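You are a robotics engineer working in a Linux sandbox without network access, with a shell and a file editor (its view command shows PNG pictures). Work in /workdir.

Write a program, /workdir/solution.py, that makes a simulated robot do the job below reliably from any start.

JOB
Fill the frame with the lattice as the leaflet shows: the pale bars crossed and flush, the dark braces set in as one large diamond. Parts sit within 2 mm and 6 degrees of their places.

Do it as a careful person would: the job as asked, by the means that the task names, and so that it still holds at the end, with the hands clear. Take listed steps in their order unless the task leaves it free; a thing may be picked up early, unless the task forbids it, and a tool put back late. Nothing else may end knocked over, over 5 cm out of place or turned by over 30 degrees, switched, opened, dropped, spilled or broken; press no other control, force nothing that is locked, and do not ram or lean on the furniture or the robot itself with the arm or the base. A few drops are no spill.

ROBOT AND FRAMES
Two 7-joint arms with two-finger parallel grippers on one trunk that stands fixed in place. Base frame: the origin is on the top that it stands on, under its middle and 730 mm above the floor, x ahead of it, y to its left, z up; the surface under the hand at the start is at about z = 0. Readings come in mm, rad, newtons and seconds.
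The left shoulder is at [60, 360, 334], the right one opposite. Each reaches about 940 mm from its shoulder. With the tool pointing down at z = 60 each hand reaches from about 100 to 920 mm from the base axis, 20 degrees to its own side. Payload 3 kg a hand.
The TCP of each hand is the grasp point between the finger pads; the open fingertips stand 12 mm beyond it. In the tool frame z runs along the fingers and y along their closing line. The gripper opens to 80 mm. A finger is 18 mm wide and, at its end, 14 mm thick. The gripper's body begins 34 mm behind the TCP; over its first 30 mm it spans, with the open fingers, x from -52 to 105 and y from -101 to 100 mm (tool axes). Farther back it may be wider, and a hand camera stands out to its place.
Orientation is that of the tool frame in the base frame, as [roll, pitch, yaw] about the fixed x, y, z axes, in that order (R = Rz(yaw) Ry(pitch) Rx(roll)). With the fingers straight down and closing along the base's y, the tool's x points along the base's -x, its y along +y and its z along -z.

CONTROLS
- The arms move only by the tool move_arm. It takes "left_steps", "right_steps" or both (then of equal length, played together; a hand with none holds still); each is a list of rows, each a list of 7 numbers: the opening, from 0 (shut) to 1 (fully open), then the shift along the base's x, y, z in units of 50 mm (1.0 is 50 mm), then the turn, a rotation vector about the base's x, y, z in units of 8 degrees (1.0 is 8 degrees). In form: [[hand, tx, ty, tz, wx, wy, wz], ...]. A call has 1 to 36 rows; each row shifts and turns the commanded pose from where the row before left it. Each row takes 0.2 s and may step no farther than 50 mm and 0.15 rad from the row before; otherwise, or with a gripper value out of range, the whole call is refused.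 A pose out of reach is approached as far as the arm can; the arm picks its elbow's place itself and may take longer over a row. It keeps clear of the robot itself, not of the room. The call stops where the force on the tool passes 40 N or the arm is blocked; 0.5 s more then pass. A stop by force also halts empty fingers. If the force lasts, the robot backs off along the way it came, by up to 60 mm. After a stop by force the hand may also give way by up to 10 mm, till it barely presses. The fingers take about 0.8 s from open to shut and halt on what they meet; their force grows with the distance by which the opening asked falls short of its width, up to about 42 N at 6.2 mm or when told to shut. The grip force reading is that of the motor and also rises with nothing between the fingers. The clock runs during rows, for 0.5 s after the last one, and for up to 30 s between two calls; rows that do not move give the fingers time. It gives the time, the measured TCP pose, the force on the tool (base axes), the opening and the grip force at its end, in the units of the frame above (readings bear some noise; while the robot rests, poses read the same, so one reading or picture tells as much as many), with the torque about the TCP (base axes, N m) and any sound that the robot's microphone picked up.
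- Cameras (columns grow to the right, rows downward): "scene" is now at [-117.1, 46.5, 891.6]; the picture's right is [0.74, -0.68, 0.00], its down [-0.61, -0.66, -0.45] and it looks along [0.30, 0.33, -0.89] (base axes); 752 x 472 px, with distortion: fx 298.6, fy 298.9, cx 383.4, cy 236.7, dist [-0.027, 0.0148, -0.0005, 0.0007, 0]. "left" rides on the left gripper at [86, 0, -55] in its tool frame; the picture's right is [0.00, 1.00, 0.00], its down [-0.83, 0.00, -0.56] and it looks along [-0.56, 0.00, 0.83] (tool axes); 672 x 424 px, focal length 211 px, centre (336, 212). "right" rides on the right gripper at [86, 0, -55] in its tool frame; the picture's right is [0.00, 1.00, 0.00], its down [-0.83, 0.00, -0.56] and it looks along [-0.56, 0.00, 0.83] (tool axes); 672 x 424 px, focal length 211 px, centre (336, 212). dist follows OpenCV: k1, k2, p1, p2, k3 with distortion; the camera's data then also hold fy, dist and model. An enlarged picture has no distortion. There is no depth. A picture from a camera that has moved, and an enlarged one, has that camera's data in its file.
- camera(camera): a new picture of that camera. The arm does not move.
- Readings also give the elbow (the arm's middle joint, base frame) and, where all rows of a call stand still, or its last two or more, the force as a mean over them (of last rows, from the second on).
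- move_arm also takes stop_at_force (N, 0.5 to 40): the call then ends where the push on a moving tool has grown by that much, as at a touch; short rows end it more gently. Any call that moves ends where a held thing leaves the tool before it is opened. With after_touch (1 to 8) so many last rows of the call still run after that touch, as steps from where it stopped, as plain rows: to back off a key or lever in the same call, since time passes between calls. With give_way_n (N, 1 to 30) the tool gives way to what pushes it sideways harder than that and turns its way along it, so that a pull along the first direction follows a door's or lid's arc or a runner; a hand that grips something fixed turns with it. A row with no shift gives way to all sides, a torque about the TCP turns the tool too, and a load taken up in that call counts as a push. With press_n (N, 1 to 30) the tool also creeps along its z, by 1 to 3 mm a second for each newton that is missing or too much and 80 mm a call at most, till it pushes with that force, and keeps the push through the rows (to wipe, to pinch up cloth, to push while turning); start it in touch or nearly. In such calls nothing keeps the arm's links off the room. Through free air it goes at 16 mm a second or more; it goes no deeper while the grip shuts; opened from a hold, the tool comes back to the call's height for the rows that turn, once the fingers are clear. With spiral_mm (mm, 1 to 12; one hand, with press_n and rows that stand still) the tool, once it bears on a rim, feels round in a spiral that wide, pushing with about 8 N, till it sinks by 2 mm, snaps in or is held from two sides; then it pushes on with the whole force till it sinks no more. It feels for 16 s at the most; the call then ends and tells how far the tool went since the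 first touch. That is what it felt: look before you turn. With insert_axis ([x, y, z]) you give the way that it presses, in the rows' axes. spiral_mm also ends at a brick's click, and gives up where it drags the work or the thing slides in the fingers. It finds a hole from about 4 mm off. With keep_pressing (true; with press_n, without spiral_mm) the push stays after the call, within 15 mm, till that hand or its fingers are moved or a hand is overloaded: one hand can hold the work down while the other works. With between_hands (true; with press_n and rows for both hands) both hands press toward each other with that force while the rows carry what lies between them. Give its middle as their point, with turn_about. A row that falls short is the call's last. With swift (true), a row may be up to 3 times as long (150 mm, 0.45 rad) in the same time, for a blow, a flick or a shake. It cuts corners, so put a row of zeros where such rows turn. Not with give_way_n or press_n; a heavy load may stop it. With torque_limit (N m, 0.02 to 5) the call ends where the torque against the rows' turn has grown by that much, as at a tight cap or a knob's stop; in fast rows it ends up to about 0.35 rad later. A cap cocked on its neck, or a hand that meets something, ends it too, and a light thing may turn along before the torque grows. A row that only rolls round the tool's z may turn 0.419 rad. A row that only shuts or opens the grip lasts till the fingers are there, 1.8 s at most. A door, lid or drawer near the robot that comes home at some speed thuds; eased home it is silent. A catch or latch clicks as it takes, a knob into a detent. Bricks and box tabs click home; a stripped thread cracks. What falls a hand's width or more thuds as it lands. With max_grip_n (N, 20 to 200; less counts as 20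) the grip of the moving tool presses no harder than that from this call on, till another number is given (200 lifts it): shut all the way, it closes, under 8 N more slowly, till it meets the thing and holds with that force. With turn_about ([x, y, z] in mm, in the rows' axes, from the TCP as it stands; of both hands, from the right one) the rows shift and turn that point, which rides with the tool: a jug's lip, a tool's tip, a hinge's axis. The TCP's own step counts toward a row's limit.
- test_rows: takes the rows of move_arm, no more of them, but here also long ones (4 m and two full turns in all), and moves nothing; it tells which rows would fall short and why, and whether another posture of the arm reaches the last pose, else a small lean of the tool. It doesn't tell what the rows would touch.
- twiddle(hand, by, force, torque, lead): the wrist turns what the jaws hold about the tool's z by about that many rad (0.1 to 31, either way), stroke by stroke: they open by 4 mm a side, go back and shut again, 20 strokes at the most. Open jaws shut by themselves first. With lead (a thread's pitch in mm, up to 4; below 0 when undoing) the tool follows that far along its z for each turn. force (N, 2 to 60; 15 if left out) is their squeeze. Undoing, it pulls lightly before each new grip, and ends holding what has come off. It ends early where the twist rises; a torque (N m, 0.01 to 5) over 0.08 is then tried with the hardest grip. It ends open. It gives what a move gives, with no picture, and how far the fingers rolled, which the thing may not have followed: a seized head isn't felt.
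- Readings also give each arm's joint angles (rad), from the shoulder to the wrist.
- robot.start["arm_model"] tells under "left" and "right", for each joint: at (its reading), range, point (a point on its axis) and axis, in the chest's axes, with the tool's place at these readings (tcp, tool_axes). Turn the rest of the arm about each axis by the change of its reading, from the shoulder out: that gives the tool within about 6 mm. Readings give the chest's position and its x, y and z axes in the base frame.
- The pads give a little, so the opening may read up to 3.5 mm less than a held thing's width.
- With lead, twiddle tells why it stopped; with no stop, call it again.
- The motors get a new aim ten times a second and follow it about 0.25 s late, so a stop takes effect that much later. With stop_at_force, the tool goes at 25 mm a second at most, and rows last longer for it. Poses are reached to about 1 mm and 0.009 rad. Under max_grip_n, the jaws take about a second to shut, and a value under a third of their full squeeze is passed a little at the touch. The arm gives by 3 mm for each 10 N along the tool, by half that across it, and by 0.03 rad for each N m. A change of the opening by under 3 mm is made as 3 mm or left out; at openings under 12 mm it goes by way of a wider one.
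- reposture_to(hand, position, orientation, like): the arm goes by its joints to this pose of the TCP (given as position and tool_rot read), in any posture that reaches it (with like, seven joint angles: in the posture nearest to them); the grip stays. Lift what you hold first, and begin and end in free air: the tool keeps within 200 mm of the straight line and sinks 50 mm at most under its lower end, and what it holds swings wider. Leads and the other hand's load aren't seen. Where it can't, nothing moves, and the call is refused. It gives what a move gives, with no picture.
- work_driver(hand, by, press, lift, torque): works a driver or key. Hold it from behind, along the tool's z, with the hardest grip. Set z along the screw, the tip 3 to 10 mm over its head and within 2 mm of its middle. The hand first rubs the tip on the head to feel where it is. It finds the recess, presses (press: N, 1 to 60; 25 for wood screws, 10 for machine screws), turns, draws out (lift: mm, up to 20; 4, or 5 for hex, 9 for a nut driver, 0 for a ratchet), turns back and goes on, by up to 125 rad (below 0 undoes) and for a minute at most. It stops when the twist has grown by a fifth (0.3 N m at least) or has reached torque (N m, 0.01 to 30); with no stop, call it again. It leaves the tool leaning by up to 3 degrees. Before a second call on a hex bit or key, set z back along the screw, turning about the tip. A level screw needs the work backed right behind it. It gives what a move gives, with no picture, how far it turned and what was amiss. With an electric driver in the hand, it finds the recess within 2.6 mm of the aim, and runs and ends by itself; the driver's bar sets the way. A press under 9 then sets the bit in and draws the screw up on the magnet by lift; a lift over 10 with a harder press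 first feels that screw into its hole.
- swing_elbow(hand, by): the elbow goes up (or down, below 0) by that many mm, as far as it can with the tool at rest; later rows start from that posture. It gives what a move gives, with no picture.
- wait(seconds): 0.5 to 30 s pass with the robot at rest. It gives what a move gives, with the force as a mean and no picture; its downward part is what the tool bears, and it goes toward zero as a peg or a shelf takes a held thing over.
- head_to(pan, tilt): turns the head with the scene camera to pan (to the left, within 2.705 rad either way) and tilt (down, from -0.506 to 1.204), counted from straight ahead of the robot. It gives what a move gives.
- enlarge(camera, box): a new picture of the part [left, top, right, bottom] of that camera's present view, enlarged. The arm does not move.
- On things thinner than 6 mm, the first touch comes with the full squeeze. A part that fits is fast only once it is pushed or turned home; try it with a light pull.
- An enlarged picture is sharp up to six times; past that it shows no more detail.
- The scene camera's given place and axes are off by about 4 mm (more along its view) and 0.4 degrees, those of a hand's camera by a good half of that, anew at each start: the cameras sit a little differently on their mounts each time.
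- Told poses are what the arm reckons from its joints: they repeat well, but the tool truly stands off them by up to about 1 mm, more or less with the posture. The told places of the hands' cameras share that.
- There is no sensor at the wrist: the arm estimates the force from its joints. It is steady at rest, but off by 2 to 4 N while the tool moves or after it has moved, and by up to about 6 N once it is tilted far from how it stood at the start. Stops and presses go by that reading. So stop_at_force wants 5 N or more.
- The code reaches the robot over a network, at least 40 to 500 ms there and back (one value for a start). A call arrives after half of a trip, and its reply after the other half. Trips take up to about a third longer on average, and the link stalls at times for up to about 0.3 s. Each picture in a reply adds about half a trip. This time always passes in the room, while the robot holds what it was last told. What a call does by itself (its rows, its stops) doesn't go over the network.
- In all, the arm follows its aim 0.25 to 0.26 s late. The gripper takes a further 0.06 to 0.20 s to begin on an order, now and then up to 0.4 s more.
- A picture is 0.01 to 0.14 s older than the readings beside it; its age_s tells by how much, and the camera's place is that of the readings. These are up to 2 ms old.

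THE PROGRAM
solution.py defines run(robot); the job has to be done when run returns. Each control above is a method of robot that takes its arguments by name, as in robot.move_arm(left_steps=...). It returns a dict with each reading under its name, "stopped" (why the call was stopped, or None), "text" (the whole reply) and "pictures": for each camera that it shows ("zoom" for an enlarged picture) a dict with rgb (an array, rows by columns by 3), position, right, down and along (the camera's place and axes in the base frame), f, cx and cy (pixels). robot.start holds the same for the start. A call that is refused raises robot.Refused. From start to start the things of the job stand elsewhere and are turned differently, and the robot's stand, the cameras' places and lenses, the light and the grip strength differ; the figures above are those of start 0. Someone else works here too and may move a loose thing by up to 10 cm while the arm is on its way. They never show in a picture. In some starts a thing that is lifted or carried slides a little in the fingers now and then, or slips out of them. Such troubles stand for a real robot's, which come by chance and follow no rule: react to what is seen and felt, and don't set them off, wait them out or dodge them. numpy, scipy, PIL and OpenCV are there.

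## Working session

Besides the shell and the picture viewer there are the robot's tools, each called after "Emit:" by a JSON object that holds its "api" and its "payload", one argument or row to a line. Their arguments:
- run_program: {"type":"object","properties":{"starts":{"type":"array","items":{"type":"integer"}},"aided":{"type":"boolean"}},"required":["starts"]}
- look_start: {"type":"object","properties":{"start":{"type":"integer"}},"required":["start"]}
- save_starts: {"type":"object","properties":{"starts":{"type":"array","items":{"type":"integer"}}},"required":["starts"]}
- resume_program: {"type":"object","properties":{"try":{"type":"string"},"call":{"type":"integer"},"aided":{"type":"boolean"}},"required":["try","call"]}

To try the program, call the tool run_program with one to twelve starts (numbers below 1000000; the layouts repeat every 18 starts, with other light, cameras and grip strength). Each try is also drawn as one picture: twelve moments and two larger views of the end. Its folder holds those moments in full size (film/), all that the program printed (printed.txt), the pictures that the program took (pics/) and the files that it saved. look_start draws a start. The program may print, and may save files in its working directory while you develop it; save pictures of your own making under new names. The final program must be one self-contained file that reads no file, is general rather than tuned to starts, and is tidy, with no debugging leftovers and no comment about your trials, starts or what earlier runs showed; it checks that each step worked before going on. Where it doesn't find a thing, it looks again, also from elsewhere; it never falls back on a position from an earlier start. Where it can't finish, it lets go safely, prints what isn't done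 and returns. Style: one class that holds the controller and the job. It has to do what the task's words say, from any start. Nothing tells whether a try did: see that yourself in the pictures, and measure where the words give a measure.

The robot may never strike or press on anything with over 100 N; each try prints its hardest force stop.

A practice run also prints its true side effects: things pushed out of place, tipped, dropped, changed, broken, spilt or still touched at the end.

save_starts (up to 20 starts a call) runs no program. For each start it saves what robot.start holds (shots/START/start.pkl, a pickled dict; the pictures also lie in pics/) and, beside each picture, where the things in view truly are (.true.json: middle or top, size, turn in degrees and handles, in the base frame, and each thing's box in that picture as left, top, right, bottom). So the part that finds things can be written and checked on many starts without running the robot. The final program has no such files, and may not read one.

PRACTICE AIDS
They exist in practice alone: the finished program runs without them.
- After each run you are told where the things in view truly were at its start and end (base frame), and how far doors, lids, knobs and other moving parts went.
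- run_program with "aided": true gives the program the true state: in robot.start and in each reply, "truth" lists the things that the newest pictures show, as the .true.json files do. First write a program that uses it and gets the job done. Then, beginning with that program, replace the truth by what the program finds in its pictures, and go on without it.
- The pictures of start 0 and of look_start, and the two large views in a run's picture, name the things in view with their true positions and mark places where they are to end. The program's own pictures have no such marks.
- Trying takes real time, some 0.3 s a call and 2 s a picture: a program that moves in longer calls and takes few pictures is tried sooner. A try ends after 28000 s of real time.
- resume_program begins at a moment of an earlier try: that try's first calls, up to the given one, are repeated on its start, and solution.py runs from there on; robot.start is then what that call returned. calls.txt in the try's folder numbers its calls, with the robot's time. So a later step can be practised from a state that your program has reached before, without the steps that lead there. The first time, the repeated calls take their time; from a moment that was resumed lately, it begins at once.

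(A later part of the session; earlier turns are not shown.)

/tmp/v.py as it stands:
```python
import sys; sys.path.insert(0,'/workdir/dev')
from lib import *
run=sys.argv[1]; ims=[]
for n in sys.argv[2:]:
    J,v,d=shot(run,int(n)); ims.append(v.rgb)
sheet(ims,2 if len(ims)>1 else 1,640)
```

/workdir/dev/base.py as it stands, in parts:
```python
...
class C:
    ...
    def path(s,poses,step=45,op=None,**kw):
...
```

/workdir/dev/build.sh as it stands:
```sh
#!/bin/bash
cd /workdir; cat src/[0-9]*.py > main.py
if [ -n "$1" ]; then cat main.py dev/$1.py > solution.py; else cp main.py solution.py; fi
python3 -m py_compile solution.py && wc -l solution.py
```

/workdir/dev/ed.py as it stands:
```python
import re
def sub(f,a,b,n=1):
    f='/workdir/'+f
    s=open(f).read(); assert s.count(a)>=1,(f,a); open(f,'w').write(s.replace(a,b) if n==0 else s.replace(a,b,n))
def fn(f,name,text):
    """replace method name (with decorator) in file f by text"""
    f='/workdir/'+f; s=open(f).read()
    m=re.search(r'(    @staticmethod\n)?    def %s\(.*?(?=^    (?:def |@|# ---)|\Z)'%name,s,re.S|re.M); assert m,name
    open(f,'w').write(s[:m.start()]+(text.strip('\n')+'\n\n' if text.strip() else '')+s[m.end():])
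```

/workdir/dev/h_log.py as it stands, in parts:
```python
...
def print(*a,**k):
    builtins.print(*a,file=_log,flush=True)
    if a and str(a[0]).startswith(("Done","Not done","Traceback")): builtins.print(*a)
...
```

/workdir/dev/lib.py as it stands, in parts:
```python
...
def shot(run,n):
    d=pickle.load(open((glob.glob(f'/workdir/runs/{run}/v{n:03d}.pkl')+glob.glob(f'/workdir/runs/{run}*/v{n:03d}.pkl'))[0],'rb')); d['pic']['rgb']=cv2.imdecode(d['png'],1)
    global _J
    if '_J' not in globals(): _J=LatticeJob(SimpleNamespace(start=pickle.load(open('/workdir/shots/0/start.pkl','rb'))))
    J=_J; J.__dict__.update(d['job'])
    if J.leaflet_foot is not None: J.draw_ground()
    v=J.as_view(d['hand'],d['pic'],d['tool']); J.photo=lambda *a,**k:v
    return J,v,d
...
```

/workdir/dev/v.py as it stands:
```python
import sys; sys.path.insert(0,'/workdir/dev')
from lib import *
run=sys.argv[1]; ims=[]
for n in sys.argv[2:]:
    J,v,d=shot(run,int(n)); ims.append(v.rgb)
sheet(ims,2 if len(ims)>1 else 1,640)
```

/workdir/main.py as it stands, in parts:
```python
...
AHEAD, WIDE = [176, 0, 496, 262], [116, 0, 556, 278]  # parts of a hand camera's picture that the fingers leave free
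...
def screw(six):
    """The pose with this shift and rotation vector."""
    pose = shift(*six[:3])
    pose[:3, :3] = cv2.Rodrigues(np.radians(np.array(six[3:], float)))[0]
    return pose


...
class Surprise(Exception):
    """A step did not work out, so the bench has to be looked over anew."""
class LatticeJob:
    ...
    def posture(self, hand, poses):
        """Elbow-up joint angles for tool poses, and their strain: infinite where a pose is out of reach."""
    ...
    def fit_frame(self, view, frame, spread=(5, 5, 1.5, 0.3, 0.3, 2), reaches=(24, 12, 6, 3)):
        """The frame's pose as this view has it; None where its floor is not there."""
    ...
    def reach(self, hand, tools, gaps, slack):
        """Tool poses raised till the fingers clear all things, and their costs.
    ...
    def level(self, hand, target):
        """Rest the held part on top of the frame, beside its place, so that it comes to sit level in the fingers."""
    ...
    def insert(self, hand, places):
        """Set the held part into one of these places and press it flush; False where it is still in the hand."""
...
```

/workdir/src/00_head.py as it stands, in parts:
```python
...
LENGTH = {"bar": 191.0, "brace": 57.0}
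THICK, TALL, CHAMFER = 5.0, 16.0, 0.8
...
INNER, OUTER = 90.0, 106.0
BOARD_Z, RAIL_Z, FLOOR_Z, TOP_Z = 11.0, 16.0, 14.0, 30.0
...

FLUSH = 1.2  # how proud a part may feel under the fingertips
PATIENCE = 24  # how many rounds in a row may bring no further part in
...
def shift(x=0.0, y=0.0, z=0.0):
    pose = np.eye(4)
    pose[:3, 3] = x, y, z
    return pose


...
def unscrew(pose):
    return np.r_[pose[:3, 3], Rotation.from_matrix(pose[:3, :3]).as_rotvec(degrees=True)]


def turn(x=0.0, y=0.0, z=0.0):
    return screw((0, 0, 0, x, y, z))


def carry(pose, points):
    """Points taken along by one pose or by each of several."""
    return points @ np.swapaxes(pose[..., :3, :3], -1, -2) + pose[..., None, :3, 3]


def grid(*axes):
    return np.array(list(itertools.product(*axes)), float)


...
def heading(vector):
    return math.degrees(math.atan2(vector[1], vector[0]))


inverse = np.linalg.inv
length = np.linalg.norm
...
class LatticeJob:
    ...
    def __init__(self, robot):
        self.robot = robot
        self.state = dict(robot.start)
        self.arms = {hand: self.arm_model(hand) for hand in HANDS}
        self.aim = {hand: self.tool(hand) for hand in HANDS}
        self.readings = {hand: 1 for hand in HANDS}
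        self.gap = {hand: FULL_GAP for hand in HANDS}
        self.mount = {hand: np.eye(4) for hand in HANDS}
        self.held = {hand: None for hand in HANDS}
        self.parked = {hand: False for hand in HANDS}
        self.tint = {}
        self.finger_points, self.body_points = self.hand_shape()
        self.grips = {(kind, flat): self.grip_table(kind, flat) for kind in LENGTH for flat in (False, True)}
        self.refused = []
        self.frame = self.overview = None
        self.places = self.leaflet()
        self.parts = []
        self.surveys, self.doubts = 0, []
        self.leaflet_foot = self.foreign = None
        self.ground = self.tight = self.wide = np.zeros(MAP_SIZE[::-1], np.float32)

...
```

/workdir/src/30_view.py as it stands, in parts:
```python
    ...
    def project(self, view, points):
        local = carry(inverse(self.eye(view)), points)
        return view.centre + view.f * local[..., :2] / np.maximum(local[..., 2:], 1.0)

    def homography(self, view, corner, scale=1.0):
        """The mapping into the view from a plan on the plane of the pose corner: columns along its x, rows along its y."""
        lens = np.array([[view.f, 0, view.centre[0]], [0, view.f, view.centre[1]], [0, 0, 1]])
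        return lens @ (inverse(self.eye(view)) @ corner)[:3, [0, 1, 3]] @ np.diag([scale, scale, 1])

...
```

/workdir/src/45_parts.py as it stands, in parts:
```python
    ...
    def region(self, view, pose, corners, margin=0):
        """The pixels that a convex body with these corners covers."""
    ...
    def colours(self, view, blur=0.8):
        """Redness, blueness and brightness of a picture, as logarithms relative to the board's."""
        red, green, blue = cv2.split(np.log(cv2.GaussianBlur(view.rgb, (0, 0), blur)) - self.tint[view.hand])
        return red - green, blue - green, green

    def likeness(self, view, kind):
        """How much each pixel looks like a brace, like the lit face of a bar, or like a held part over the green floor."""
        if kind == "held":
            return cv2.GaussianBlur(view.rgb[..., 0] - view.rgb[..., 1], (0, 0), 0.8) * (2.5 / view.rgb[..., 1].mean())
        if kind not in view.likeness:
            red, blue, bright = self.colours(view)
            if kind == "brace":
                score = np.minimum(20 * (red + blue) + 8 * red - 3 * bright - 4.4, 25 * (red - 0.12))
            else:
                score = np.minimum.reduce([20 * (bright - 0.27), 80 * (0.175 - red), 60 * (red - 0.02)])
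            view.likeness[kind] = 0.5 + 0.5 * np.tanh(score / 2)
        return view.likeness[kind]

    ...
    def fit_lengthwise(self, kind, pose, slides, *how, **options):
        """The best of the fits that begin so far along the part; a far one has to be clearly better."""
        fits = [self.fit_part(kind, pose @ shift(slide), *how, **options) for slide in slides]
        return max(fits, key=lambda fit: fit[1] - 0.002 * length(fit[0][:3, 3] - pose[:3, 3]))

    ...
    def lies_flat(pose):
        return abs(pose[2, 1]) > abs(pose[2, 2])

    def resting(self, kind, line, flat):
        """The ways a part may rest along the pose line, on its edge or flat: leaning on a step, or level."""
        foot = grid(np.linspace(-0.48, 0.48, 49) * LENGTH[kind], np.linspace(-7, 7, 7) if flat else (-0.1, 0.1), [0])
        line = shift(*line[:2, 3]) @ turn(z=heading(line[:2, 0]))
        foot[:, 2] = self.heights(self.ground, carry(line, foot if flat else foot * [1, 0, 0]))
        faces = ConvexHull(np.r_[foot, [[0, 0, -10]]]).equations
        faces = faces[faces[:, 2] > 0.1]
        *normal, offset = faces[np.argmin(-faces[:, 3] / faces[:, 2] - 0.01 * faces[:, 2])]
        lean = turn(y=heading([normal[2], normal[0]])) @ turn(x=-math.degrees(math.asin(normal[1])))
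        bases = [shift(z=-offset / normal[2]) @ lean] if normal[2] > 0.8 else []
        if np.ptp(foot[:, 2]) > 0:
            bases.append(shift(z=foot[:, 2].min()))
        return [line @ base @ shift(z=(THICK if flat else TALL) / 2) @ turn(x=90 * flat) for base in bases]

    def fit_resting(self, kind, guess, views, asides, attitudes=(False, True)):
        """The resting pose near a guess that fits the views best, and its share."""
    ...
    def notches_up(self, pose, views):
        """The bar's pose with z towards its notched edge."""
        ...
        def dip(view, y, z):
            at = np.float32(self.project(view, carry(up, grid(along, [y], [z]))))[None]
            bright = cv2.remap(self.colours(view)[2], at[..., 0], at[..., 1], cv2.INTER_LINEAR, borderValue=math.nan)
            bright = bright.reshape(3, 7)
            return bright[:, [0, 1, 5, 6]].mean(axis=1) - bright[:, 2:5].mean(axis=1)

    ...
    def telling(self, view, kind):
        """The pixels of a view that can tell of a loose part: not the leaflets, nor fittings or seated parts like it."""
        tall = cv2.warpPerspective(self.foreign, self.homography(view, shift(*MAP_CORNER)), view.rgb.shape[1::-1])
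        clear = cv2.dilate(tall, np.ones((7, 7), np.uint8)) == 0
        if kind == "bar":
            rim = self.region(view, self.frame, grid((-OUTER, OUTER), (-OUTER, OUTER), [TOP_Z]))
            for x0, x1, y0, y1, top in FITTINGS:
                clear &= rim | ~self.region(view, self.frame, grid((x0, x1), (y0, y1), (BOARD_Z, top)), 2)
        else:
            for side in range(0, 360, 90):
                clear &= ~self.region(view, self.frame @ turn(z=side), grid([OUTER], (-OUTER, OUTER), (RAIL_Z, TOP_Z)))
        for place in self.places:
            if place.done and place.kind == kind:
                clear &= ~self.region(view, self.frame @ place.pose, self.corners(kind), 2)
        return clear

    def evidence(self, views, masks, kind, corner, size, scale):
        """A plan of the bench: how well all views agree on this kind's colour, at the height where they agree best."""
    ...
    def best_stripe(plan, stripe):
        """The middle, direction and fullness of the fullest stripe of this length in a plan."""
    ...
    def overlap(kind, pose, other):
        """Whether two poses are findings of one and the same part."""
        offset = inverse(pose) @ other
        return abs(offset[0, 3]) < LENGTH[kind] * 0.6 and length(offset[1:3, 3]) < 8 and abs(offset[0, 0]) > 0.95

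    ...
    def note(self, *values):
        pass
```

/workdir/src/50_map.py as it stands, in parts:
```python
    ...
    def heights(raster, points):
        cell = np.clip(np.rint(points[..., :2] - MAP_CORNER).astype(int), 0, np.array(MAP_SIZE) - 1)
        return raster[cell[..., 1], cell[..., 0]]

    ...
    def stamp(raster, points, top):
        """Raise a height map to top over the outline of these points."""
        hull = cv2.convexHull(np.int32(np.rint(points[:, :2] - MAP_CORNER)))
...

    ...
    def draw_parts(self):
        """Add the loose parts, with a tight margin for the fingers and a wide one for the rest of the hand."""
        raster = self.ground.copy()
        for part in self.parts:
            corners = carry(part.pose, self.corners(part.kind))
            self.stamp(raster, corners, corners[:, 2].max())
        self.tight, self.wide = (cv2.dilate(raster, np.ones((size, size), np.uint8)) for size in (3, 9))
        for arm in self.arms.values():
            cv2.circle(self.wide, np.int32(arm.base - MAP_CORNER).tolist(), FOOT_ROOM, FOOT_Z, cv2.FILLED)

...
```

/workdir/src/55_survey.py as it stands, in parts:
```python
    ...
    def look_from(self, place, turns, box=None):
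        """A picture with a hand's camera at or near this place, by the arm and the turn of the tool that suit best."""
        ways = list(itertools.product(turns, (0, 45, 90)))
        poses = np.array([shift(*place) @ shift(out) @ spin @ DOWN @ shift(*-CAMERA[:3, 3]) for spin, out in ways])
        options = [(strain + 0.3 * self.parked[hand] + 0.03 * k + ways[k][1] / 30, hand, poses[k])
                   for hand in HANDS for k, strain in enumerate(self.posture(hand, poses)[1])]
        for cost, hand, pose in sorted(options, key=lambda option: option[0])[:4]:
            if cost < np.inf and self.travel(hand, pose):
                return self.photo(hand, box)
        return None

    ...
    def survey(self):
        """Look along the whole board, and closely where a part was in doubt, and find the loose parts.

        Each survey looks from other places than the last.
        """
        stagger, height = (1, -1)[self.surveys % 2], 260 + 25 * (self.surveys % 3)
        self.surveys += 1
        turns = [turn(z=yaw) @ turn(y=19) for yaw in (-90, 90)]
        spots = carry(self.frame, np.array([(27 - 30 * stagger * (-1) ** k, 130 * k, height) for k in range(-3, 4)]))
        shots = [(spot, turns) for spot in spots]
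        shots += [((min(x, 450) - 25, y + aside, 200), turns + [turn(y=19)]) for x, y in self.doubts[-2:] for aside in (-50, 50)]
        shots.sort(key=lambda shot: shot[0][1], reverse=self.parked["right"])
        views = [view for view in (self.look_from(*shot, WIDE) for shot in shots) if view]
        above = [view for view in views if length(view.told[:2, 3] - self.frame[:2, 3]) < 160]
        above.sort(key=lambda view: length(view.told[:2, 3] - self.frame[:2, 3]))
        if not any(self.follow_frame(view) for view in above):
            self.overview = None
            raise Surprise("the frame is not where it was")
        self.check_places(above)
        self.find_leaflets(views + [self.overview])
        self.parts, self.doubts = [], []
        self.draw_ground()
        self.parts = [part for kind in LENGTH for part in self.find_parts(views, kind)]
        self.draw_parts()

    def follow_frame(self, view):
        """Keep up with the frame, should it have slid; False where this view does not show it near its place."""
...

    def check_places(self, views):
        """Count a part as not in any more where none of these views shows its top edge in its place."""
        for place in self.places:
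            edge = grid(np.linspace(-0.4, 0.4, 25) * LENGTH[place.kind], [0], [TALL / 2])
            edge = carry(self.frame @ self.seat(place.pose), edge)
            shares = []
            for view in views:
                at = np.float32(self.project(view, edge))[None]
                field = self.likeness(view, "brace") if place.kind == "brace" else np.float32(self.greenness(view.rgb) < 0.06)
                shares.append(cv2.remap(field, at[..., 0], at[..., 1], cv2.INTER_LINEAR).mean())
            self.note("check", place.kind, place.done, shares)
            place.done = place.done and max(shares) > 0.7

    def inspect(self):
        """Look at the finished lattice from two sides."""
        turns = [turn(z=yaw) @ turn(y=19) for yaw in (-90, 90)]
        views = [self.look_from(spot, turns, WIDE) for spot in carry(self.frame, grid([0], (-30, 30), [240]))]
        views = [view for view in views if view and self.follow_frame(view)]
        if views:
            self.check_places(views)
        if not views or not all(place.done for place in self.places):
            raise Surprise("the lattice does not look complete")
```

```bash
cd /workdir; python3 - <<'E'
import sys; sys.path.insert(0,'dev')
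from ed import *
sub('src/45_parts.py','''                score = np.minimum.reduce([20 * (bright - 0.27), 80''','''                shade = np.minimum(cv2.resize(ndimage.median_filter(bright[::8, ::8], 17), bright.shape[::-1]), 0)
                score = np.minimum.reduce([20 * (bright - shade - 0.27), 80''')
E
dev/build.sh; python3 dev/t_look.py bar 022 019; cat dev/t_survey.py
```

```text
1424 solution.py
80 median share 0.8918340922194454 rms [1.14 0.56 1.18]
0.61 022_start4 17 bar True [-1.4 -1.   0.   0.  -0.   0.5] [-3.1  0.3  0.7]
0.62 019_start12 17 bar True [-1.8 -0.3  0.   0.  -0.   0.8] [-2.2  0.4  1.6]
0.65 019_start4 17 bar True [-0.9 -0.4  0.  -0.   0.  -0.3] [-1.3  1.7 -0.1]
0.80 022_start1 58 bar True [ 2.1 -0.   0.   0.   0.   0.3] [ 0.9 -0.1  0. ]
0.80 022_start1 17 bar True [ 0.9  0.2  0.   0.  -0.   0.2] [ 1.2 -0.3  0.1]
0.80 022_start1 100 bar True [ 1.2 -0.8  0.   0.   0.  -0.4] [ 0.2 -0.5 -8. ]
0.83 022_start9 19 bar True [ 1.4  0.6  0.   0.  -0.  -0.1] [ 2.3 -0.8 -0. ]
0.83 022_start1 46 bar True [-0.9 -0.   0.1 -0.   0.2  0. ] [ 2.7 -0.7 -6.5]
0.86 022_start9 17 bar True [ 1.3  0.2  0.   0.  -0.   0.2] [ 2.4 -0.7 -0.1]
0.88 022_start9 44 bar True [ 0.6 -0.3 -0.   0.   0.  -0.1] [ 2.3 -0.7  0. ]
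0.90 022_start9 48 bar True [ 0.9 -0.3 -0.   0.   0.  -0.1] [ 2.6 -0.8 -0. ]
exec(open('/workdir/dev/lib.py').read())
V=len(sys.argv)==2
for s in [int(a) for a in sys.argv[1:]] or range(18):
    J,D,T=calibrated(s)
    for h in HANDS: J.learn_tint([d['view'] for d in D if d['hand']==h and d['tag']=='cal'][1])
    S=[d['view'] for d in D if d['tag']=='sur']
    t0=time.time(); J.find_leaflets(S+[D[0]['view']]); J.draw_ground(); t1=time.time()
    notes=[]; J.note=lambda *a:notes.append(a)
    P=J.find_parts(S,'bar')+J.find_parts(S,'brace')
    print(s,'n',[sum(p.kind==k for p in P) for k in LENGTH],'t',round(t1-t0,1),round(time.time()-t1,1),len(notes))
    for k,f,g,p,sh in notes:
        tt=min([t for t in T if k in t['name']],key=lambda t:length(t['centre']-p[:3,3]))
        e=p[:3,3]-tt['centre']; ey=wrap(heading(p[:2,0])-tt['yaw'],180)
        mine=[q for q in P if length(q.pose[:3,3]-p[:3,3])<1e-6]
        if mine: p=mine[0].pose
        tilt=math.degrees(math.acos(p[2,2])); et=tilt-tt['tilt'] if k=='bar' and not 60<tilt<120 else abs(90-tilt)-abs(90-tt['tilt'])
        if V or (not mine and sh>0.5 and length(e)>12) or (mine and (length(e)>2 or abs(ey)>2 or abs(et)>4 or sh<0.6)): print('   ',k,'OK ' if mine else 'rej',round(f,2),round(sh,2),desc(p),'err',e.round(1),round(ey,1),round(et),'tilt',tt['tilt'])
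    J.parts=P; pickle.dump({k:getattr(J,k) for k in ("frame","parts","leaflet_foot","mount","tint")},open(f"/tmp/job{s}.pkl","wb"))
    if V: sheet([draw(J,v,[(p.kind,p.pose) for p in P]) for v in S],3)
```

```bash
cd /workdir; sed -i 's/bright.shape\[::-1\]), 0)/bright.shape[::-1]) + 0.25, 0)/' src/45_parts.py; dev/build.sh; python3 dev/t_look.py bar 022 019;  python3 dev/t_look.py brace 022 019; python3 dev/v.py 022_start1 26 27 28 29
```

```text
1424 solution.py
80 median share 0.9269286280747209 rms [1.01 0.59 1.18]
0.63 022_start4 17 bar True [-0.  -0.7  0.   0.   0.  -0.4] [-1.6  0.5  0.7]
0.76 019_start4 17 bar True [-0.6 -0.3  0.   0.   0.  -0. ] [-1.   1.8 -0.1]
0.79 022_start9 42 bar True [ 0.1  2.  -0.  -0.  -0.   0.6] [-0.3  0.8  0.3]
0.80 022_start1 100 bar True [ 1.2 -0.8  0.   0.   0.  -0.4] [ 0.2 -0.5 -8. ]
0.83 022_start2 49 bar True [ 1.3 -0.   0.1  0.   0.1 -0. ] [ 0.9  0.1 -0.3]
0.85 022_start1 17 bar True [ 0.8  0.2  0.   0.  -0.   0.2] [ 1.  -0.3  0.1]
0.86 022_start1 46 bar True [-0.8 -0.   0.2 -0.   0.2  0. ] [ 2.8 -0.6 -6.5]
0.97 022_start9 48 bar True [ 0.7 -0.3 -0.   0.   0.  -0.1] [ 2.4 -0.8 -0. ]
121 median share 0.9514367222369753 rms [0.74 0.73 0.28]
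0.71 019_start4 41 brace True [ 0.8  0.4 -0.  -0.   0.  -0.9] [-0.5  1.1 -0. ]
0.75 019_start6 43 brace True [-0.2  1.2  0.  -0.   0.  -2.1] [0.2 1.1 0. ]
0.75 022_start4 37 brace True [ 0.2 -0.7  0.  -0.   0.  -0.1] [-1. -0.  0.]
0.83 022_start9 62 brace True [ 0.5 -1.7  0.   0.   0.   0.5] [ 0.6 -1.3  0. ]
0.83 019_start4 48 brace True [-1.7 -3.4 -0.   0.  -0.  -1.2] [-0.  -1.6 -0. ]
0.83 022_start5 44 brace True [ 0.  -0.3 -0.  -0.  -0.  -0.8] [ 0.8  0.9 -0. ]
0.98 019_start12 30 brace True [ 1.2 -1.  -0.   0.  -0.  -0.4] [ 1.6 -0.5  2.8]
```

View /tmp/a.png

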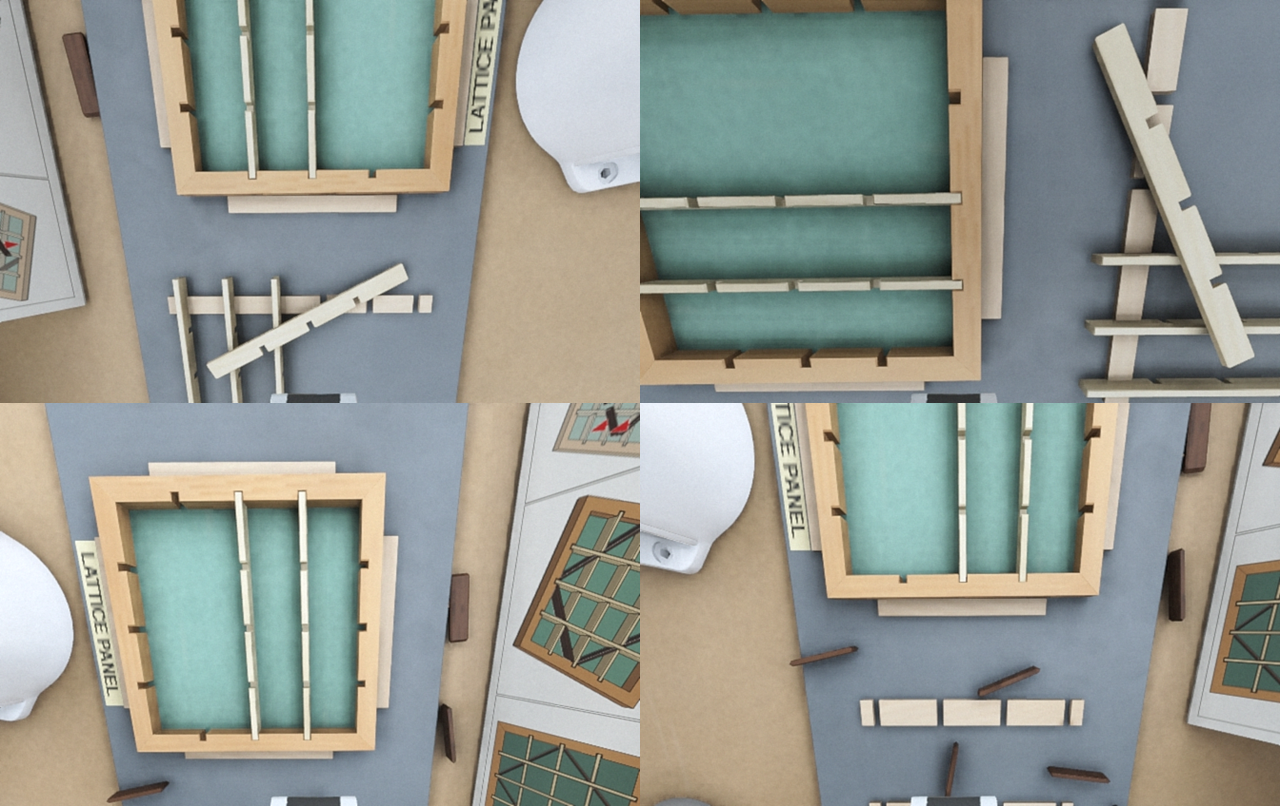

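```bash
cd /workdir; cat > /tmp/e.py <<'E'
import sys; sys.path.insert(0,'/workdir/dev')
from ed import *
# ---- head
sub('src/00_head.py','FLUSH = 1.2  # how proud a part may feel under the fingertips','FLUSH = 1.3  # by how much a part may feel higher or lower than the rim')
sub('src/00_head.py','self.ground = self.tight = self.wide =','self.ground = self.solid = self.tight = self.wide =')
# ---- view helper
sub('src/30_view.py','    def homography(self','''    def sample(self, view, field, points):
        """A picture's values where it shows these points; nan beyond its edges."""
        at = np.float32(self.project(view, points))[None]
        return cv2.remap(field, at[..., 0], at[..., 1], cv2.INTER_LINEAR, borderValue=math.nan)[0]

    def homography(self''')
# ---- parts
fn('src/45_parts.py','resting','''
    def resting(self, kind, line, flat):
        """The ways a part may rest along the pose line, on its edge or flat: leaning on what is there, or level."""
        foot = grid(np.linspace(-0.48, 0.48, 49) * LENGTH[kind], np.linspace(-7, 7, 7) if flat else (-0.1, 0.1), [0])
        line = shift(*line[:2, 3]) @ turn(z=heading(line[:2, 0]))
        foot[:, 2] = self.heights(self.solid, carry(line, foot if flat else foot * [1, 0, 0]))
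        faces = ConvexHull(np.r_[foot, [[0, 0, -10]]]).equations
        faces = faces[faces[:, 2] > 0.1]
        *normal, offset = faces[np.argmin(-faces[:, 3] / faces[:, 2] - 0.01 * faces[:, 2])]
        lean = turn(y=heading([normal[2], normal[0]])) @ turn(x=-math.degrees(math.asin(normal[1])))
        bases = [shift(z=-offset / normal[2]) @ lean] if normal[2] > 0.8 else []
        if np.ptp(foot[:, 2]) > 0:
            bases.append(shift(z=foot[:, 2].min()))
        return [line @ base @ shift(z=(THICK if flat else TALL) / 2) @ turn(x=90 * flat) for base in bases]
''')
sub('src/45_parts.py','''            at = np.float32(self.project(view, carry(up, grid(along, [y], [z]))))[None]
            bright = cv2.remap(self.colours(view)[2], at[..., 0], at[..., 1], cv2.INTER_LINEAR, borderValue=math.nan)
            bright = bright.reshape(3, 7)
''','''            bright = self.sample(view, self.colours(view)[2], carry(up, grid(along, [y], [z]))).reshape(3, 7)
''')
sub('src/45_parts.py','''        for place in self.places:
            if place.done and place.kind == kind:
                clear &= ~self.region(view, self.frame @ place.pose, self.corners(kind), 2)
        return clear''','''        known = [self.frame @ place.pose for place in self.places if place.done and place.kind == kind]
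        for pose in known + [part.pose for part in self.parts if part.kind == kind]:
            clear &= ~self.region(view, pose, self.corners(kind), 2)
        return clear''')
sub('src/45_parts.py','not the leaflets, nor fittings or seated parts like it."""','not the leaflets, nor fittings or known parts like it."""')
fn('src/45_parts.py','find_parts','''
    def find_parts(self, views, kind, least):
        """Further loose parts of one kind, whose outline the views bear out to at least this share."""
        known = [part for part in self.parts if part.kind == kind]
        wanted = sum(place.kind == kind and not place.done for place in self.places) - len(known)
        corner, size, scale = self.frame @ shift(-280, -540), (270, 540), 2.0
        masks = [self.telling(view, kind) for view in views]
        untried, found = np.ones(size[::-1], np.float32), []
        for _ in range(16 if wanted > 0 else 0):
            plan = self.evidence(views, masks, kind, corner, size, scale) * untried
            fullness, at, angle = self.best_stripe(plan, int(LENGTH[kind] / scale))
            if fullness < 0.3:
                break
            guess = corner @ shift(*at * scale, 15) @ turn(z=angle)
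            pose, share = self.fit_resting(kind, guess, views, (0, -4, 4, -9, 9))
            pose, share = max((pose, share), self.fit_resting(kind, pose, views, (0, -1.5, 1.5), [self.lies_flat(pose)]),
                              key=lambda fit: fit[1])
            if kind == "bar":
                pose, share = self.fit_lengthwise(kind, pose, np.arange(-27, 28, 9), views, (6, 0.3, 0.3, 0.1, 0.1, 0.1))
            self.note(kind, fullness, unscrew(guess), pose, share)
            new = not any(self.overlap(kind, pose, other.pose) for other in known + found)
            if new and share > least and share * fullness > 0.25:
                found.append(SimpleNamespace(kind=kind, score=share * fullness, tries=0,
                                             pose=self.notches_up(pose, views) if kind == "bar" else pose))
                for view, mask in zip(views, masks):
                    mask &= ~self.region(view, pose, self.corners(kind), 2)
            else:
                ends = carry(inverse(corner) @ guess, grid((-LENGTH[kind] / 2, LENGTH[kind] / 2), [0], [0]))[:, :2]
                cv2.line(untried, *np.int32(np.rint(ends / scale)).tolist(), 0, 4)
        return sorted(found, key=lambda part: -part.score)[:wanted]
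''')
# ---- map
sub('src/50_map.py','''TOP_Z)

        self.draw_parts()''','''TOP_Z)
        self.draw_parts()''')
sub('src/50_map.py','''        raster = self.ground.copy()
        for part in self.parts:
            corners = carry(part.pose, self.corners(part.kind))
            self.stamp(raster, corners, corners[:, 2].max())
        self.tight, self.wide = (cv2.dilate(raster, np''','''        self.solid = self.ground.copy()
        for part in self.parts:
            ends = np.linspace(-0.5, 0.5, 9 if abs(part.pose[2, 0]) > 0.03 else 2) * LENGTH[part.kind]
            for piece in itertools.pairwise(ends):
                corners = self.corners(part.kind)
                corners = carry(part.pose, np.c_[np.clip(corners[:, 0], *piece), corners[:, 1:]])
                self.stamp(self.solid, corners, corners[:, 2].max())
        self.tight, self.wide = (cv2.dilate(self.solid, np''')
# ---- survey
sub('src/55_survey.py','''        self.parts = [part for kind in LENGTH for part in self.find_parts(views, kind)]
        self.draw_parts()
''','''        for least, kind in itertools.product((0.7, 0.45), LENGTH):
            self.parts += self.find_parts(views, kind, least)
            self.draw_parts()
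''')
sub('src/55_survey.py','''        Each survey looks from other places than the last.
''','''        Each survey looks from other places than the last. The plainest parts are found first, as others may lie on them.
''')
sub('src/55_survey.py','enumerate(self.posture(hand, poses)[1])]','enumerate(self.reach(hand, poses, self.gap[hand], 0.0)[1] / 2)]')
fn('src/55_survey.py','check_places','''
    def check_places(self, views):
        """Count a part as not in any more where none of these views shows it there, with bare floor beside it."""
        seated = [place for place in self.places if place.done]
        misfits = np.ones((len(views), len(seated)))
        for row, view in zip(misfits, views):
            green = self.likeness(view, "held") < -0.1
            bodies = [np.uint8(self.region(view, self.frame @ place.pose, self.corners(place.kind))) for place in seated]
            floor, opening = (self.region(view, self.frame, grid((-INNER, INNER), (-INNER, INNER), [z])) for z in (FLOOR_Z, TOP_Z))
            bare = cv2.erode(np.uint8(floor & opening & ~np.any(bodies, axis=0)), np.ones((5, 5), np.uint8)) > 0
            for k, body in enumerate(bodies):
                core, beside = cv2.erode(body, np.ones((3, 3), np.uint8)) > 0, cv2.dilate(body, np.ones((17, 17), np.uint8)) > 0
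                if body[1:-1, 1:-1].sum() == body.sum() and (beside & bare).any():
                    row[k] = green[core].mean() + (~green)[beside & bare].mean()
        for place, misfit in zip(seated, misfits.T):
            self.note("check", place.kind, misfit.min() > 0.08, misfit)
            place.done = misfit.min() < 0.2 or misfit.min() == 1
''')
E
python3 /tmp/e.py; sed -i "s/P=J.find_parts(S,'bar')+J.find_parts(S,'brace')/for least,k in itertools.product((0.7,0.45),LENGTH): J.parts+=J.find_parts(S,k,least); J.draw_parts()\n    P=J.parts/" dev/t_survey.py; dev/build.sh
cat > dev/t_check.py <<'E'
import sys; sys.path.insert(0,'/workdir/dev')
from lib import *
import os
np.set_printoptions(precision=2)
for folder in sorted(sum([glob.glob(f'/workdir/runs/{r}_start*') for r in sys.argv[1:]],[])):
    run=os.path.basename(folder); N=len(glob.glob(folder+'/v*.pkl'))
    for n in range(max(1,N-8),N+1):
        try: J,v,d=shot(run,n)
        except Exception as e: continue
        if J.frame is None or length(v.told[:2,3]-J.frame[:2,3])>160 or v.told[2,3]<190 or not any(p.done for p in J.places): continue
        out=[]; J.note=lambda *a:out.append(a[3][0])
        J.follow_frame(v); J.check_places([v]); print(run,n,' '.join('%2.0f'%(o*100) if o<1 else ' -' for o in out))
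E
python3 dev/t_check.py 019 022
```

```text
1436 solution.py
019_start12 80  -  -  -  5  4  4  0  -  -  0  1  0  1  0
019_start12 81  7  3 11  6  3  2  3  1 62  0  0  0  2  0
019_start2 96  0  0  2  0  4  7  0  0  0  0  1  3  0  0
019_start2 97  -  -  -  3  3  2  0  0  0  0  2  3  0  0
019_start3 111  -  -  -  2  2  -  2  1  2  0  -  -  -
019_start3 112 23 12 11  1  3  2  4  1  9  4  5  4  6
019_start3 113  -  -  -  5  -  5  -  -  -  - 13  1  0
019_start4 111  -  -  -  0  0  -  0  0  0  0  0  -  -
019_start4 112 10  4 13  0  1  2 11  7  4  8  6 10  0
019_start4 113  -  -  -  3  -  5  0  -  -  0  0  0  0
019_start6 45  -  -  -  2  1  2  3  1  4  1  0  2  0  1
019_start6 46  2  1  0  2  3  2  4  1  3  0  0  0  0  0
022_start0 70  7  3  4  8  5  3  0  0  7  5  0  0  1  2
022_start0 71  -  -  -  3  4  5  0  0  4  2  1  -  -  3
022_start1 112  -  -
022_start1 113  8 10
022_start1 114  -  -
022_start2 88  -  -  -  9  - 10  4  -  -  0  0  1  0
022_start2 89  3  7  5  6  2  3  0  0  0  0  1  1  0
022_start2 90  -  -  - 10  0  -  1  0  0  0  -  -  -
022_start2 93  2  5  4  7  3  9  0  0  0  2  6  1  2  0
022_start2 94  -  -  -  3  3  2  0  1  2  2  1  0  3  0
022_start4 47  2  2  1  5  3  3  0  0  2  0  0  0  5  1
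022_start4 48  -  -  -  4  3  3  0  1  0  0  3  -  -  2
022_start5 54  -  -  - 26 22 30  3  -  - 10 15 21 15 13
022_start5 55  1  0  0  0  0  0  0  0  3  0  1  0  0  0
022_start9 152  -  -  -  3  3  -  2  3  9  4  -  -
022_start9 153  3  4  0  0  0  4  1  0  0  1  3  1
022_start9 154  -  -  - 12  - 17  3  -  -  -  8 15
022_start9 155  -  -  - 11  -  7  -  -  -  -  6  5
022_start9 156  -  -  -  -  -  -  -  -  -  -  -  -
```

```bash
cd /workdir; cat > /tmp/e.py <<'E'
import sys; sys.path.insert(0,'/workdir/dev')
from ed import *
fn('src/55_survey.py','follow_frame','')
fn('src/55_survey.py','check_places','''
    def check_frame(self, views):
        """Keep up with the frame, should it have slid, and count a part as not in where floor shows in its place."""
        seen = [(view, self.fit_frame(view, self.frame)) for view in views]
        seen = [(view, frame) for view, frame in seen if frame is not None]
        if not seen:
            self.overview = None
            raise Surprise("the frame is not where it was")
        middle = screw(np.mean([unscrew(frame) for _, frame in seen], axis=0) * [1, 1, 0, 0, 0, 1])
        if length(unscrew(inverse(self.frame) @ middle) * [1, 1, 1, 1, 1, 2]) > 2:
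            self.frame = middle
        for place in self.places:
            body = self.corners(place.kind) * [0.9, 0.6, 1]
            floor = np.concatenate([self.likeness(view, "held")[self.region(view, frame @ place.pose, body)] < -0.1
                                    for view, frame in seen])
            self.note("check", place.kind, place.done and floor.size and floor.mean() > 0.08, floor.size and floor.mean())
            place.done = place.done and floor.sum() <= 0.2 * floor.size
''')
sub('src/55_survey.py','''        above = [view for view in views if length(view.told[:2, 3] - self.frame[:2, 3]) < 160]
        above.sort(key=lambda view: length(view.told[:2, 3] - self.frame[:2, 3]))
        if not any(self.follow_frame(view) for view in above):
            self.overview = None
            raise Surprise("the frame is not where it was")
        self.check_places(above)
''','''        self.check_frame([view for view in views if length(view.told[:2, 3] - self.frame[:2, 3]) < 160])
''')
fn('src/55_survey.py','inspect','''
    def inspect(self):
        """Look at the finished lattice from two sides."""
        turns = [turn(z=yaw) @ turn(y=19) for yaw in (-90, 90)]
        views = [self.look_from(spot, turns, WIDE) for spot in carry(self.frame, grid([0], (-30, 30), [240]))]
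        self.check_frame([view for view in views if view])
        if not all(place.done for place in self.places):
            raise Surprise("the lattice does not look complete")
''')
E
python3 /tmp/e.py; dev/build.sh; sed -i 's/out.append(a\[3\]\[0\])/out.append(a[3] if a[3] or a[3] is not 0 else 1)/; s/J.follow_frame(v); J.check_places(\[v\]);/done=[p.done for p in J.places]\n        try: J.check_frame([v])\n        except Surprise: print(run,n,"no frame"); continue\n        out=[o for o,k in zip(out,done) if k];/' dev/t_check.py; python3 dev/t_check.py 019 022 2>/dev/null
```

```text
1422 solution.py
019_start12 80  0  1  0  1  0  5  0  0  7  0  0  0  2  0
019_start12 81  1  1  0  1  1  1  1  1  3  0  0  0  0  1
019_start2 96  0  1  0  2  1  0  0  0  0  0  0  0  0  0
019_start2 97  0  0  0  0  0  1  0  0  0  0  0  0  0  0
019_start3 111  5  0  0  1  0  7  2  0  0  0  -  -  0
019_start3 112  0  0  0  0  0  0  0  0  0  0  0  0  0
019_start3 113  0  0  0  0  -  0  0  -  -  0  2  0  0
019_start4 111  3  0  1  0  1  8  1  0  0  0  0  0  0
019_start4 112  0  0  0  0  0  1  0  0  0  0  0  0  0
019_start4 113  2  0  3  4  2  5  4  0  0  1  1  0  0
019_start6 45  0  0  0  0  0  0  0  0  0  0  0  0  0  0
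019_start6 46  0  0  0  0  0  0  0  0  0  0  0  0  0  0
022_start0 70  0  1  2  0  4  3  0  0  3  1  0  0  1  3
022_start0 71  0  0  1  0  2  0  1  0  2  2  0  0  0  0
022_start1 112 10 10
022_start1 113  5  2
022_start1 114  7  6
022_start2 88  0  0  8  1 18  2  1 57 98  0  0  0  0
022_start2 89  3  0  1  0  1  0  0  0  0  1  0  0  0
022_start2 90  0  0  1  0  0  -  0  0  0  0  -  -  0
022_start2 93  0  0  1  0  1  0  0  0  0  0  0  0  0  0
022_start2 94  0  0  0  0  0  0  0  0  0  0  0  0  0  0
022_start4 47  0  1  1  2  1  0  0  0  2  0  0  1  1  0
022_start4 48  0  0  1  0  1  0  0  0  1  0  0  0  1  0
022_start5 54  0  0  0  0  0  0  0  0  0  0  0  0  1  0
022_start5 55  0  0  0  0  0  0  0  0  0  0  0  1  0  0
022_start9 152  0  0  0  0  0  -  0  0  0  0  0  -
022_start9 153  0  0  0  0  0  0  0  0  0  0  0  0
022_start9 154  0  0  0  0  0  0  0  0  0  0  0  0
022_start9 155  0  0  0  0  -  0  0  -  -  0  0  0
022_start9 156  0  0  0  -  -  0  -  -  -  -  -  0
```

```bash
cd /workdir; cat > /tmp/e.py <<'E'
import sys; sys.path.insert(0,'/workdir/dev')
from ed import *
fn('src/55_survey.py','check_frame','''
    def misfits(self, view, frame, places):
        """For each of these filled places, how much floor shows in it or is hidden beside it; nan if out of view."""
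        green = self.likeness(view, "held") < -0.1
        bodies = [self.region(view, frame @ place.pose, self.corners(place.kind)) for place in places]
        floor, opening = (self.region(view, frame, grid((-INNER, INNER), (-INNER, INNER), [z])) for z in (FLOOR_Z, TOP_Z))
        bare = ndimage.binary_erosion(floor & opening & ~np.any(bodies, axis=0), iterations=2)
        for body in bodies:
            core, beside = ndimage.binary_erosion(body), ndimage.binary_dilation(body, iterations=9) & bare
            in_view = core.any() and beside.any() and body[1:-1, 1:-1].sum() == body.sum()
            yield green[core].mean() + (~green)[beside].mean() if in_view else math.nan

    def check_frame(self, views):
        """Keep up with the frame, should it have slid, and count a part as not in where it looks wrong in all views."""
        seen = [(view, self.fit_frame(view, self.frame)) for view in views]
        seen = [(view, frame) for view, frame in seen if frame is not None]
        if not seen:
            self.overview = None
            raise Surprise("the frame is not where it was")
        _, frame = min(seen, key=lambda pair: length(pair[0].told[:2, 3] - self.frame[:2, 3]))
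        if length(unscrew(inverse(self.frame) @ frame) * [1, 1, 0, 0, 0, 2]) > 2:
            self.frame = shift(*frame[:2, 3]) @ turn(z=heading(frame[:2, 0]))
        filled = [place for place in self.places if place.done]
        for place, *misfits in zip(filled, *(self.misfits(view, frame, filled) for view, frame in seen)):
            self.note("check", place.kind, np.fmin.reduce(misfits) > 0.12, misfits)
            place.done = not np.fmin.reduce(misfits) > 0.3
''')
E
python3 /tmp/e.py; dev/build.sh; sed -i 's/out.append(a\[3\] if a\[3\] or a\[3\] is not 0 else 1)/out.append(a[3][0])/; s/out=\[o for o,k in zip(out,done) if k\];//' dev/t_check.py; python3 dev/t_check.py 019 022 2>&1 | awk '{m=0; for(i=3;i<=NF;i++) if($i+0>m) m=$i+0; if(m>10) print}'; python3 dev/t_survey.py 2>&1 | tail -40
```

```text
1431 solution.py
  File "/workdir/dev/t_check.py", line 15
0 n [6, 8] t 0.5 12.4 16
1 n [6, 8] t 0.4 38.8 51
    brace OK  0.87 0.6 [472.9 366.7   2.5  96.1  -0.   90. ] err [ 0.9  0.7 -0.5] 0.1 0 tilt 90
    brace rej 0.8 0.56 [463.3 362.7  19.   92.7  -0.    0. ] err [-8.7 -3.3 16. ] -3.3 90 tilt 90
    brace rej 0.6 0.56 [463.4 362.5  19.   93.5   0.    0. ] err [-8.6 -3.5 16. ] -2.5 90 tilt 90
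    brace OK  0.87 0.6 [472.9 366.7   2.5  96.1  -0.   90. ] err [ 0.9  0.7 -0.5] 0.1 0 tilt 90
2 n [6, 8] t 0.3 8.1 14
3 n [6, 8] t 0.3 10.8 17
4 n [6, 8] t 0.3 9.1 14
    bar OK  0.83 0.74 [187.3  96.9  17.  138.2  -5.4  -0.1] err [-0.7 -2.1  0. ] 0.2 -2 tilt 7
    brace OK  0.91 0.83 [ 198.7 -361.3   19.   137.3   -0.     0. ] err [-2.3 -0.3  0. ] 0.3 0 tilt 0
    brace OK  0.89 0.87 [ 296.9 -347.9   19.   117.1   -0.    -0. ] err [-2.1  0.1  0. ] 0.1 0 tilt 0
    brace OK  0.88 0.91 [ 461.8 -480.9   19.    23.8   -0.    -0. ] err [-2.2  0.1 -0. ] -0.2 0 tilt 0
    brace OK  0.84 0.81 [ 496.3 -432.8   19.    14.1   -0.     0. ] err [-2.7  0.2 -0. ] 0.1 0 tilt 0
5 n [6, 8] t 0.3 9.5 15
6 n [6, 8] t 0.3 15.9 28
    brace OK  0.95 0.56 [ 185.9 -217.9    2.5  102.3    0.    90. ] err [-4.1  2.1 -5.5] -0.7 -90 tilt 0
    brace OK  0.59 0.76 [ 362.2 -499.8    8.    81.7    0.     0. ] err [-0.8  1.2 -8. ] 0.7 17 tilt 17
    brace OK  0.95 0.56 [ 185.9 -217.9    2.5  102.3    0.    90. ] err [-4.1  2.1 -5.5] -0.7 -90 tilt 0
7 n [6, 8] t 0.3 9.4 15
8 n [6, 8] t 0.3 9.5 17
    bar OK  0.63 0.8 [197.  231.8  20.   53.    5.8   0.1] err [1.  0.8 2. ] -0.0 -4 tilt 10
9 n [6, 8] t 0.3 8.2 14
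    bar OK  0.73 0.93 [460.9 521.9  19.   90.   -0.  180. ] err [0.9 1.9 0. ] 0.0 0 tilt 180
10 n [6, 8] t 0.2 8.8 15
11 n [6, 8] t 0.3 10.0 18
    brace rej 0.37 0.51 [ 358.7 -391.4   19.    -0.2   -0.     0. ] err [35.7 11.6  4. ] 84.8 16 tilt 16
12 n [6, 8] t 0.3 11.5 25
    brace OK  0.85 0.66 [ 477.9 -301.3   21.6  150.3    5.8    0.2] err [-0.1 -0.3  2.6] 0.3 -6 tilt 0
    brace OK  0.85 0.66 [ 477.9 -301.3   21.6  150.3    5.8    0.2] err [-0.1 -0.3  2.6] 0.3 -6 tilt 0
13 n [6, 8] t 0.4 8.0 14
14 n [6, 8] t 0.2 10.1 17
    bar OK  0.88 0.71 [201.4 276.8  19.1  91.3   0.    0. ] err [ 0.4 -2.2  0.1] -0.7 0 tilt 0
    brace OK  0.95 0.85 [ 188.8 -145.1   10.6   41.    13.7   77.2] err [ 0.8 -1.1  1.6] -1.0 1 tilt 101
15 n [6, 8] t 0.3 11.7 23
16 n [6, 8] t 0.3 8.7 14
    bar OK  0.92 0.92 [177.4 470.9   9.1  68.9   3.4 -93.5] err [0.4 0.9 0.1] -0.1 -6 tilt 99
17 n [6, 8] t 0.3 12.2 18
    bar OK  0.99 0.86 [182.5 644.7  11.6  58.1   3.7 -91.2] err [ 0.5 -0.3  0.6] 0.1 -6 tilt 97
```

```bash
cd /workdir; python3 dev/t_check.py 022 2>&1 | tail -5; cat dev/t_check.py | tail -7; python3 dev/t_survey.py 6 | grep brace | cut -c1-120
```

```text
  File "/workdir/dev/t_check.py", line 15
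    print(run,n,' '.join('%2.0f'%(o*100) if o<1 else ' -' for o in out))
IndentationError: unexpected indent
        except Exception as e: continue
        if J.frame is None or length(v.told[:2,3]-J.frame[:2,3])>160 or v.told[2,3]<190 or not any(p.done for p in J.places): continue
        out=[]; J.note=lambda *a:out.append(a[3][0])
        done=[p.done for p in J.places]
        try: J.check_frame([v])
        except Surprise: print(run,n,"no frame"); continue
         print(run,n,' '.join('%2.0f'%(o*100) if o<1 else ' -' for o in out))
    brace OK  0.95 0.56 [ 185.9 -217.9    2.5  102.3    0.    90. ] err [-4.1  2.1 -5.5] -0.7 -90 tilt 0
    brace OK  0.91 0.83 [ 274.3 -232.7   19.   169.    -0.     0. ] err [-0.7  0.3  0. ] 0.0 0 tilt 0
    brace rej 0.87 0.69 [ 189.8 -219.4    8.   103.9   -0.     0. ] err [-0.2  0.6 -0. ] 0.9 0 tilt 0
    brace rej 0.84 0.4 [ 196.5 -214.8   19.   101.6    0.    -0. ] err [ 6.5  5.2 11. ] -1.4 0 tilt 0
    brace OK  0.81 0.73 [ 496.9 -191.3   19.   153.9    0.    -0. ] err [-0.1 -1.3  0. ] -0.1 0 tilt 0
    brace rej 0.77 0.4 [ 190.4 -218.1    8.   100.2    0.    -0. ] err [0.4 1.9 0. ] -2.8 0 tilt 0
    brace OK  0.66 0.83 [ 201.1 -312.4   19.    58.1   -0.     0. ] err [-1.9  0.6 -0. ] -0.9 0 tilt 0
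    brace OK  0.65 0.87 [ 469.4 -314.8   19.    59.5    0.    -0. ] err [-0.6 -0.8 -0. ] 0.5 0 tilt 0
    brace OK  0.63 0.95 [ 260.2 -284.6   19.     2.4    0.    -0. ] err [-0.8  0.4 -0. ] -1.6 0 tilt 0
    brace rej 0.6 0.4 [ 189.5 -217.8    8.    91.2   -0.     0. ] err [-0.5  2.2  0. ] -11.8 0 tilt 0
    brace OK  0.59 0.76 [ 362.2 -499.8    8.    81.7    0.     0. ] err [-0.8  1.2 -8. ] 0.7 17 tilt 17
    brace rej 0.58 0.44 [ 190.1 -218.7    8.2   89.4    5.2   57.4] err [0.1 1.3 0.2] -13.6 -58 tilt 0
    brace OK  0.58 0.98 [ 402.5 -254.3   19.     7.4    0.    -0. ] err [-0.5 -0.3 -0. ] -0.6 0 tilt 0
    brace rej 0.43 0.43 [ 189.5 -219.     7.6   88.4    6.3   57.1] err [-0.5  1.  -0.4] -14.6 -57 tilt 0
    brace rej 0.33 0.37 [ 185.6 -200.6    8.   100.8   -0.     0. ] err [-4.4 19.4  0. ] -2.2 0 tilt 0
    brace OK  0.95 0.56 [ 185.9 -217.9    2.5  102.3    0.    90. ] err [-4.1  2.1 -5.5] -0.7 -90 tilt 0
```

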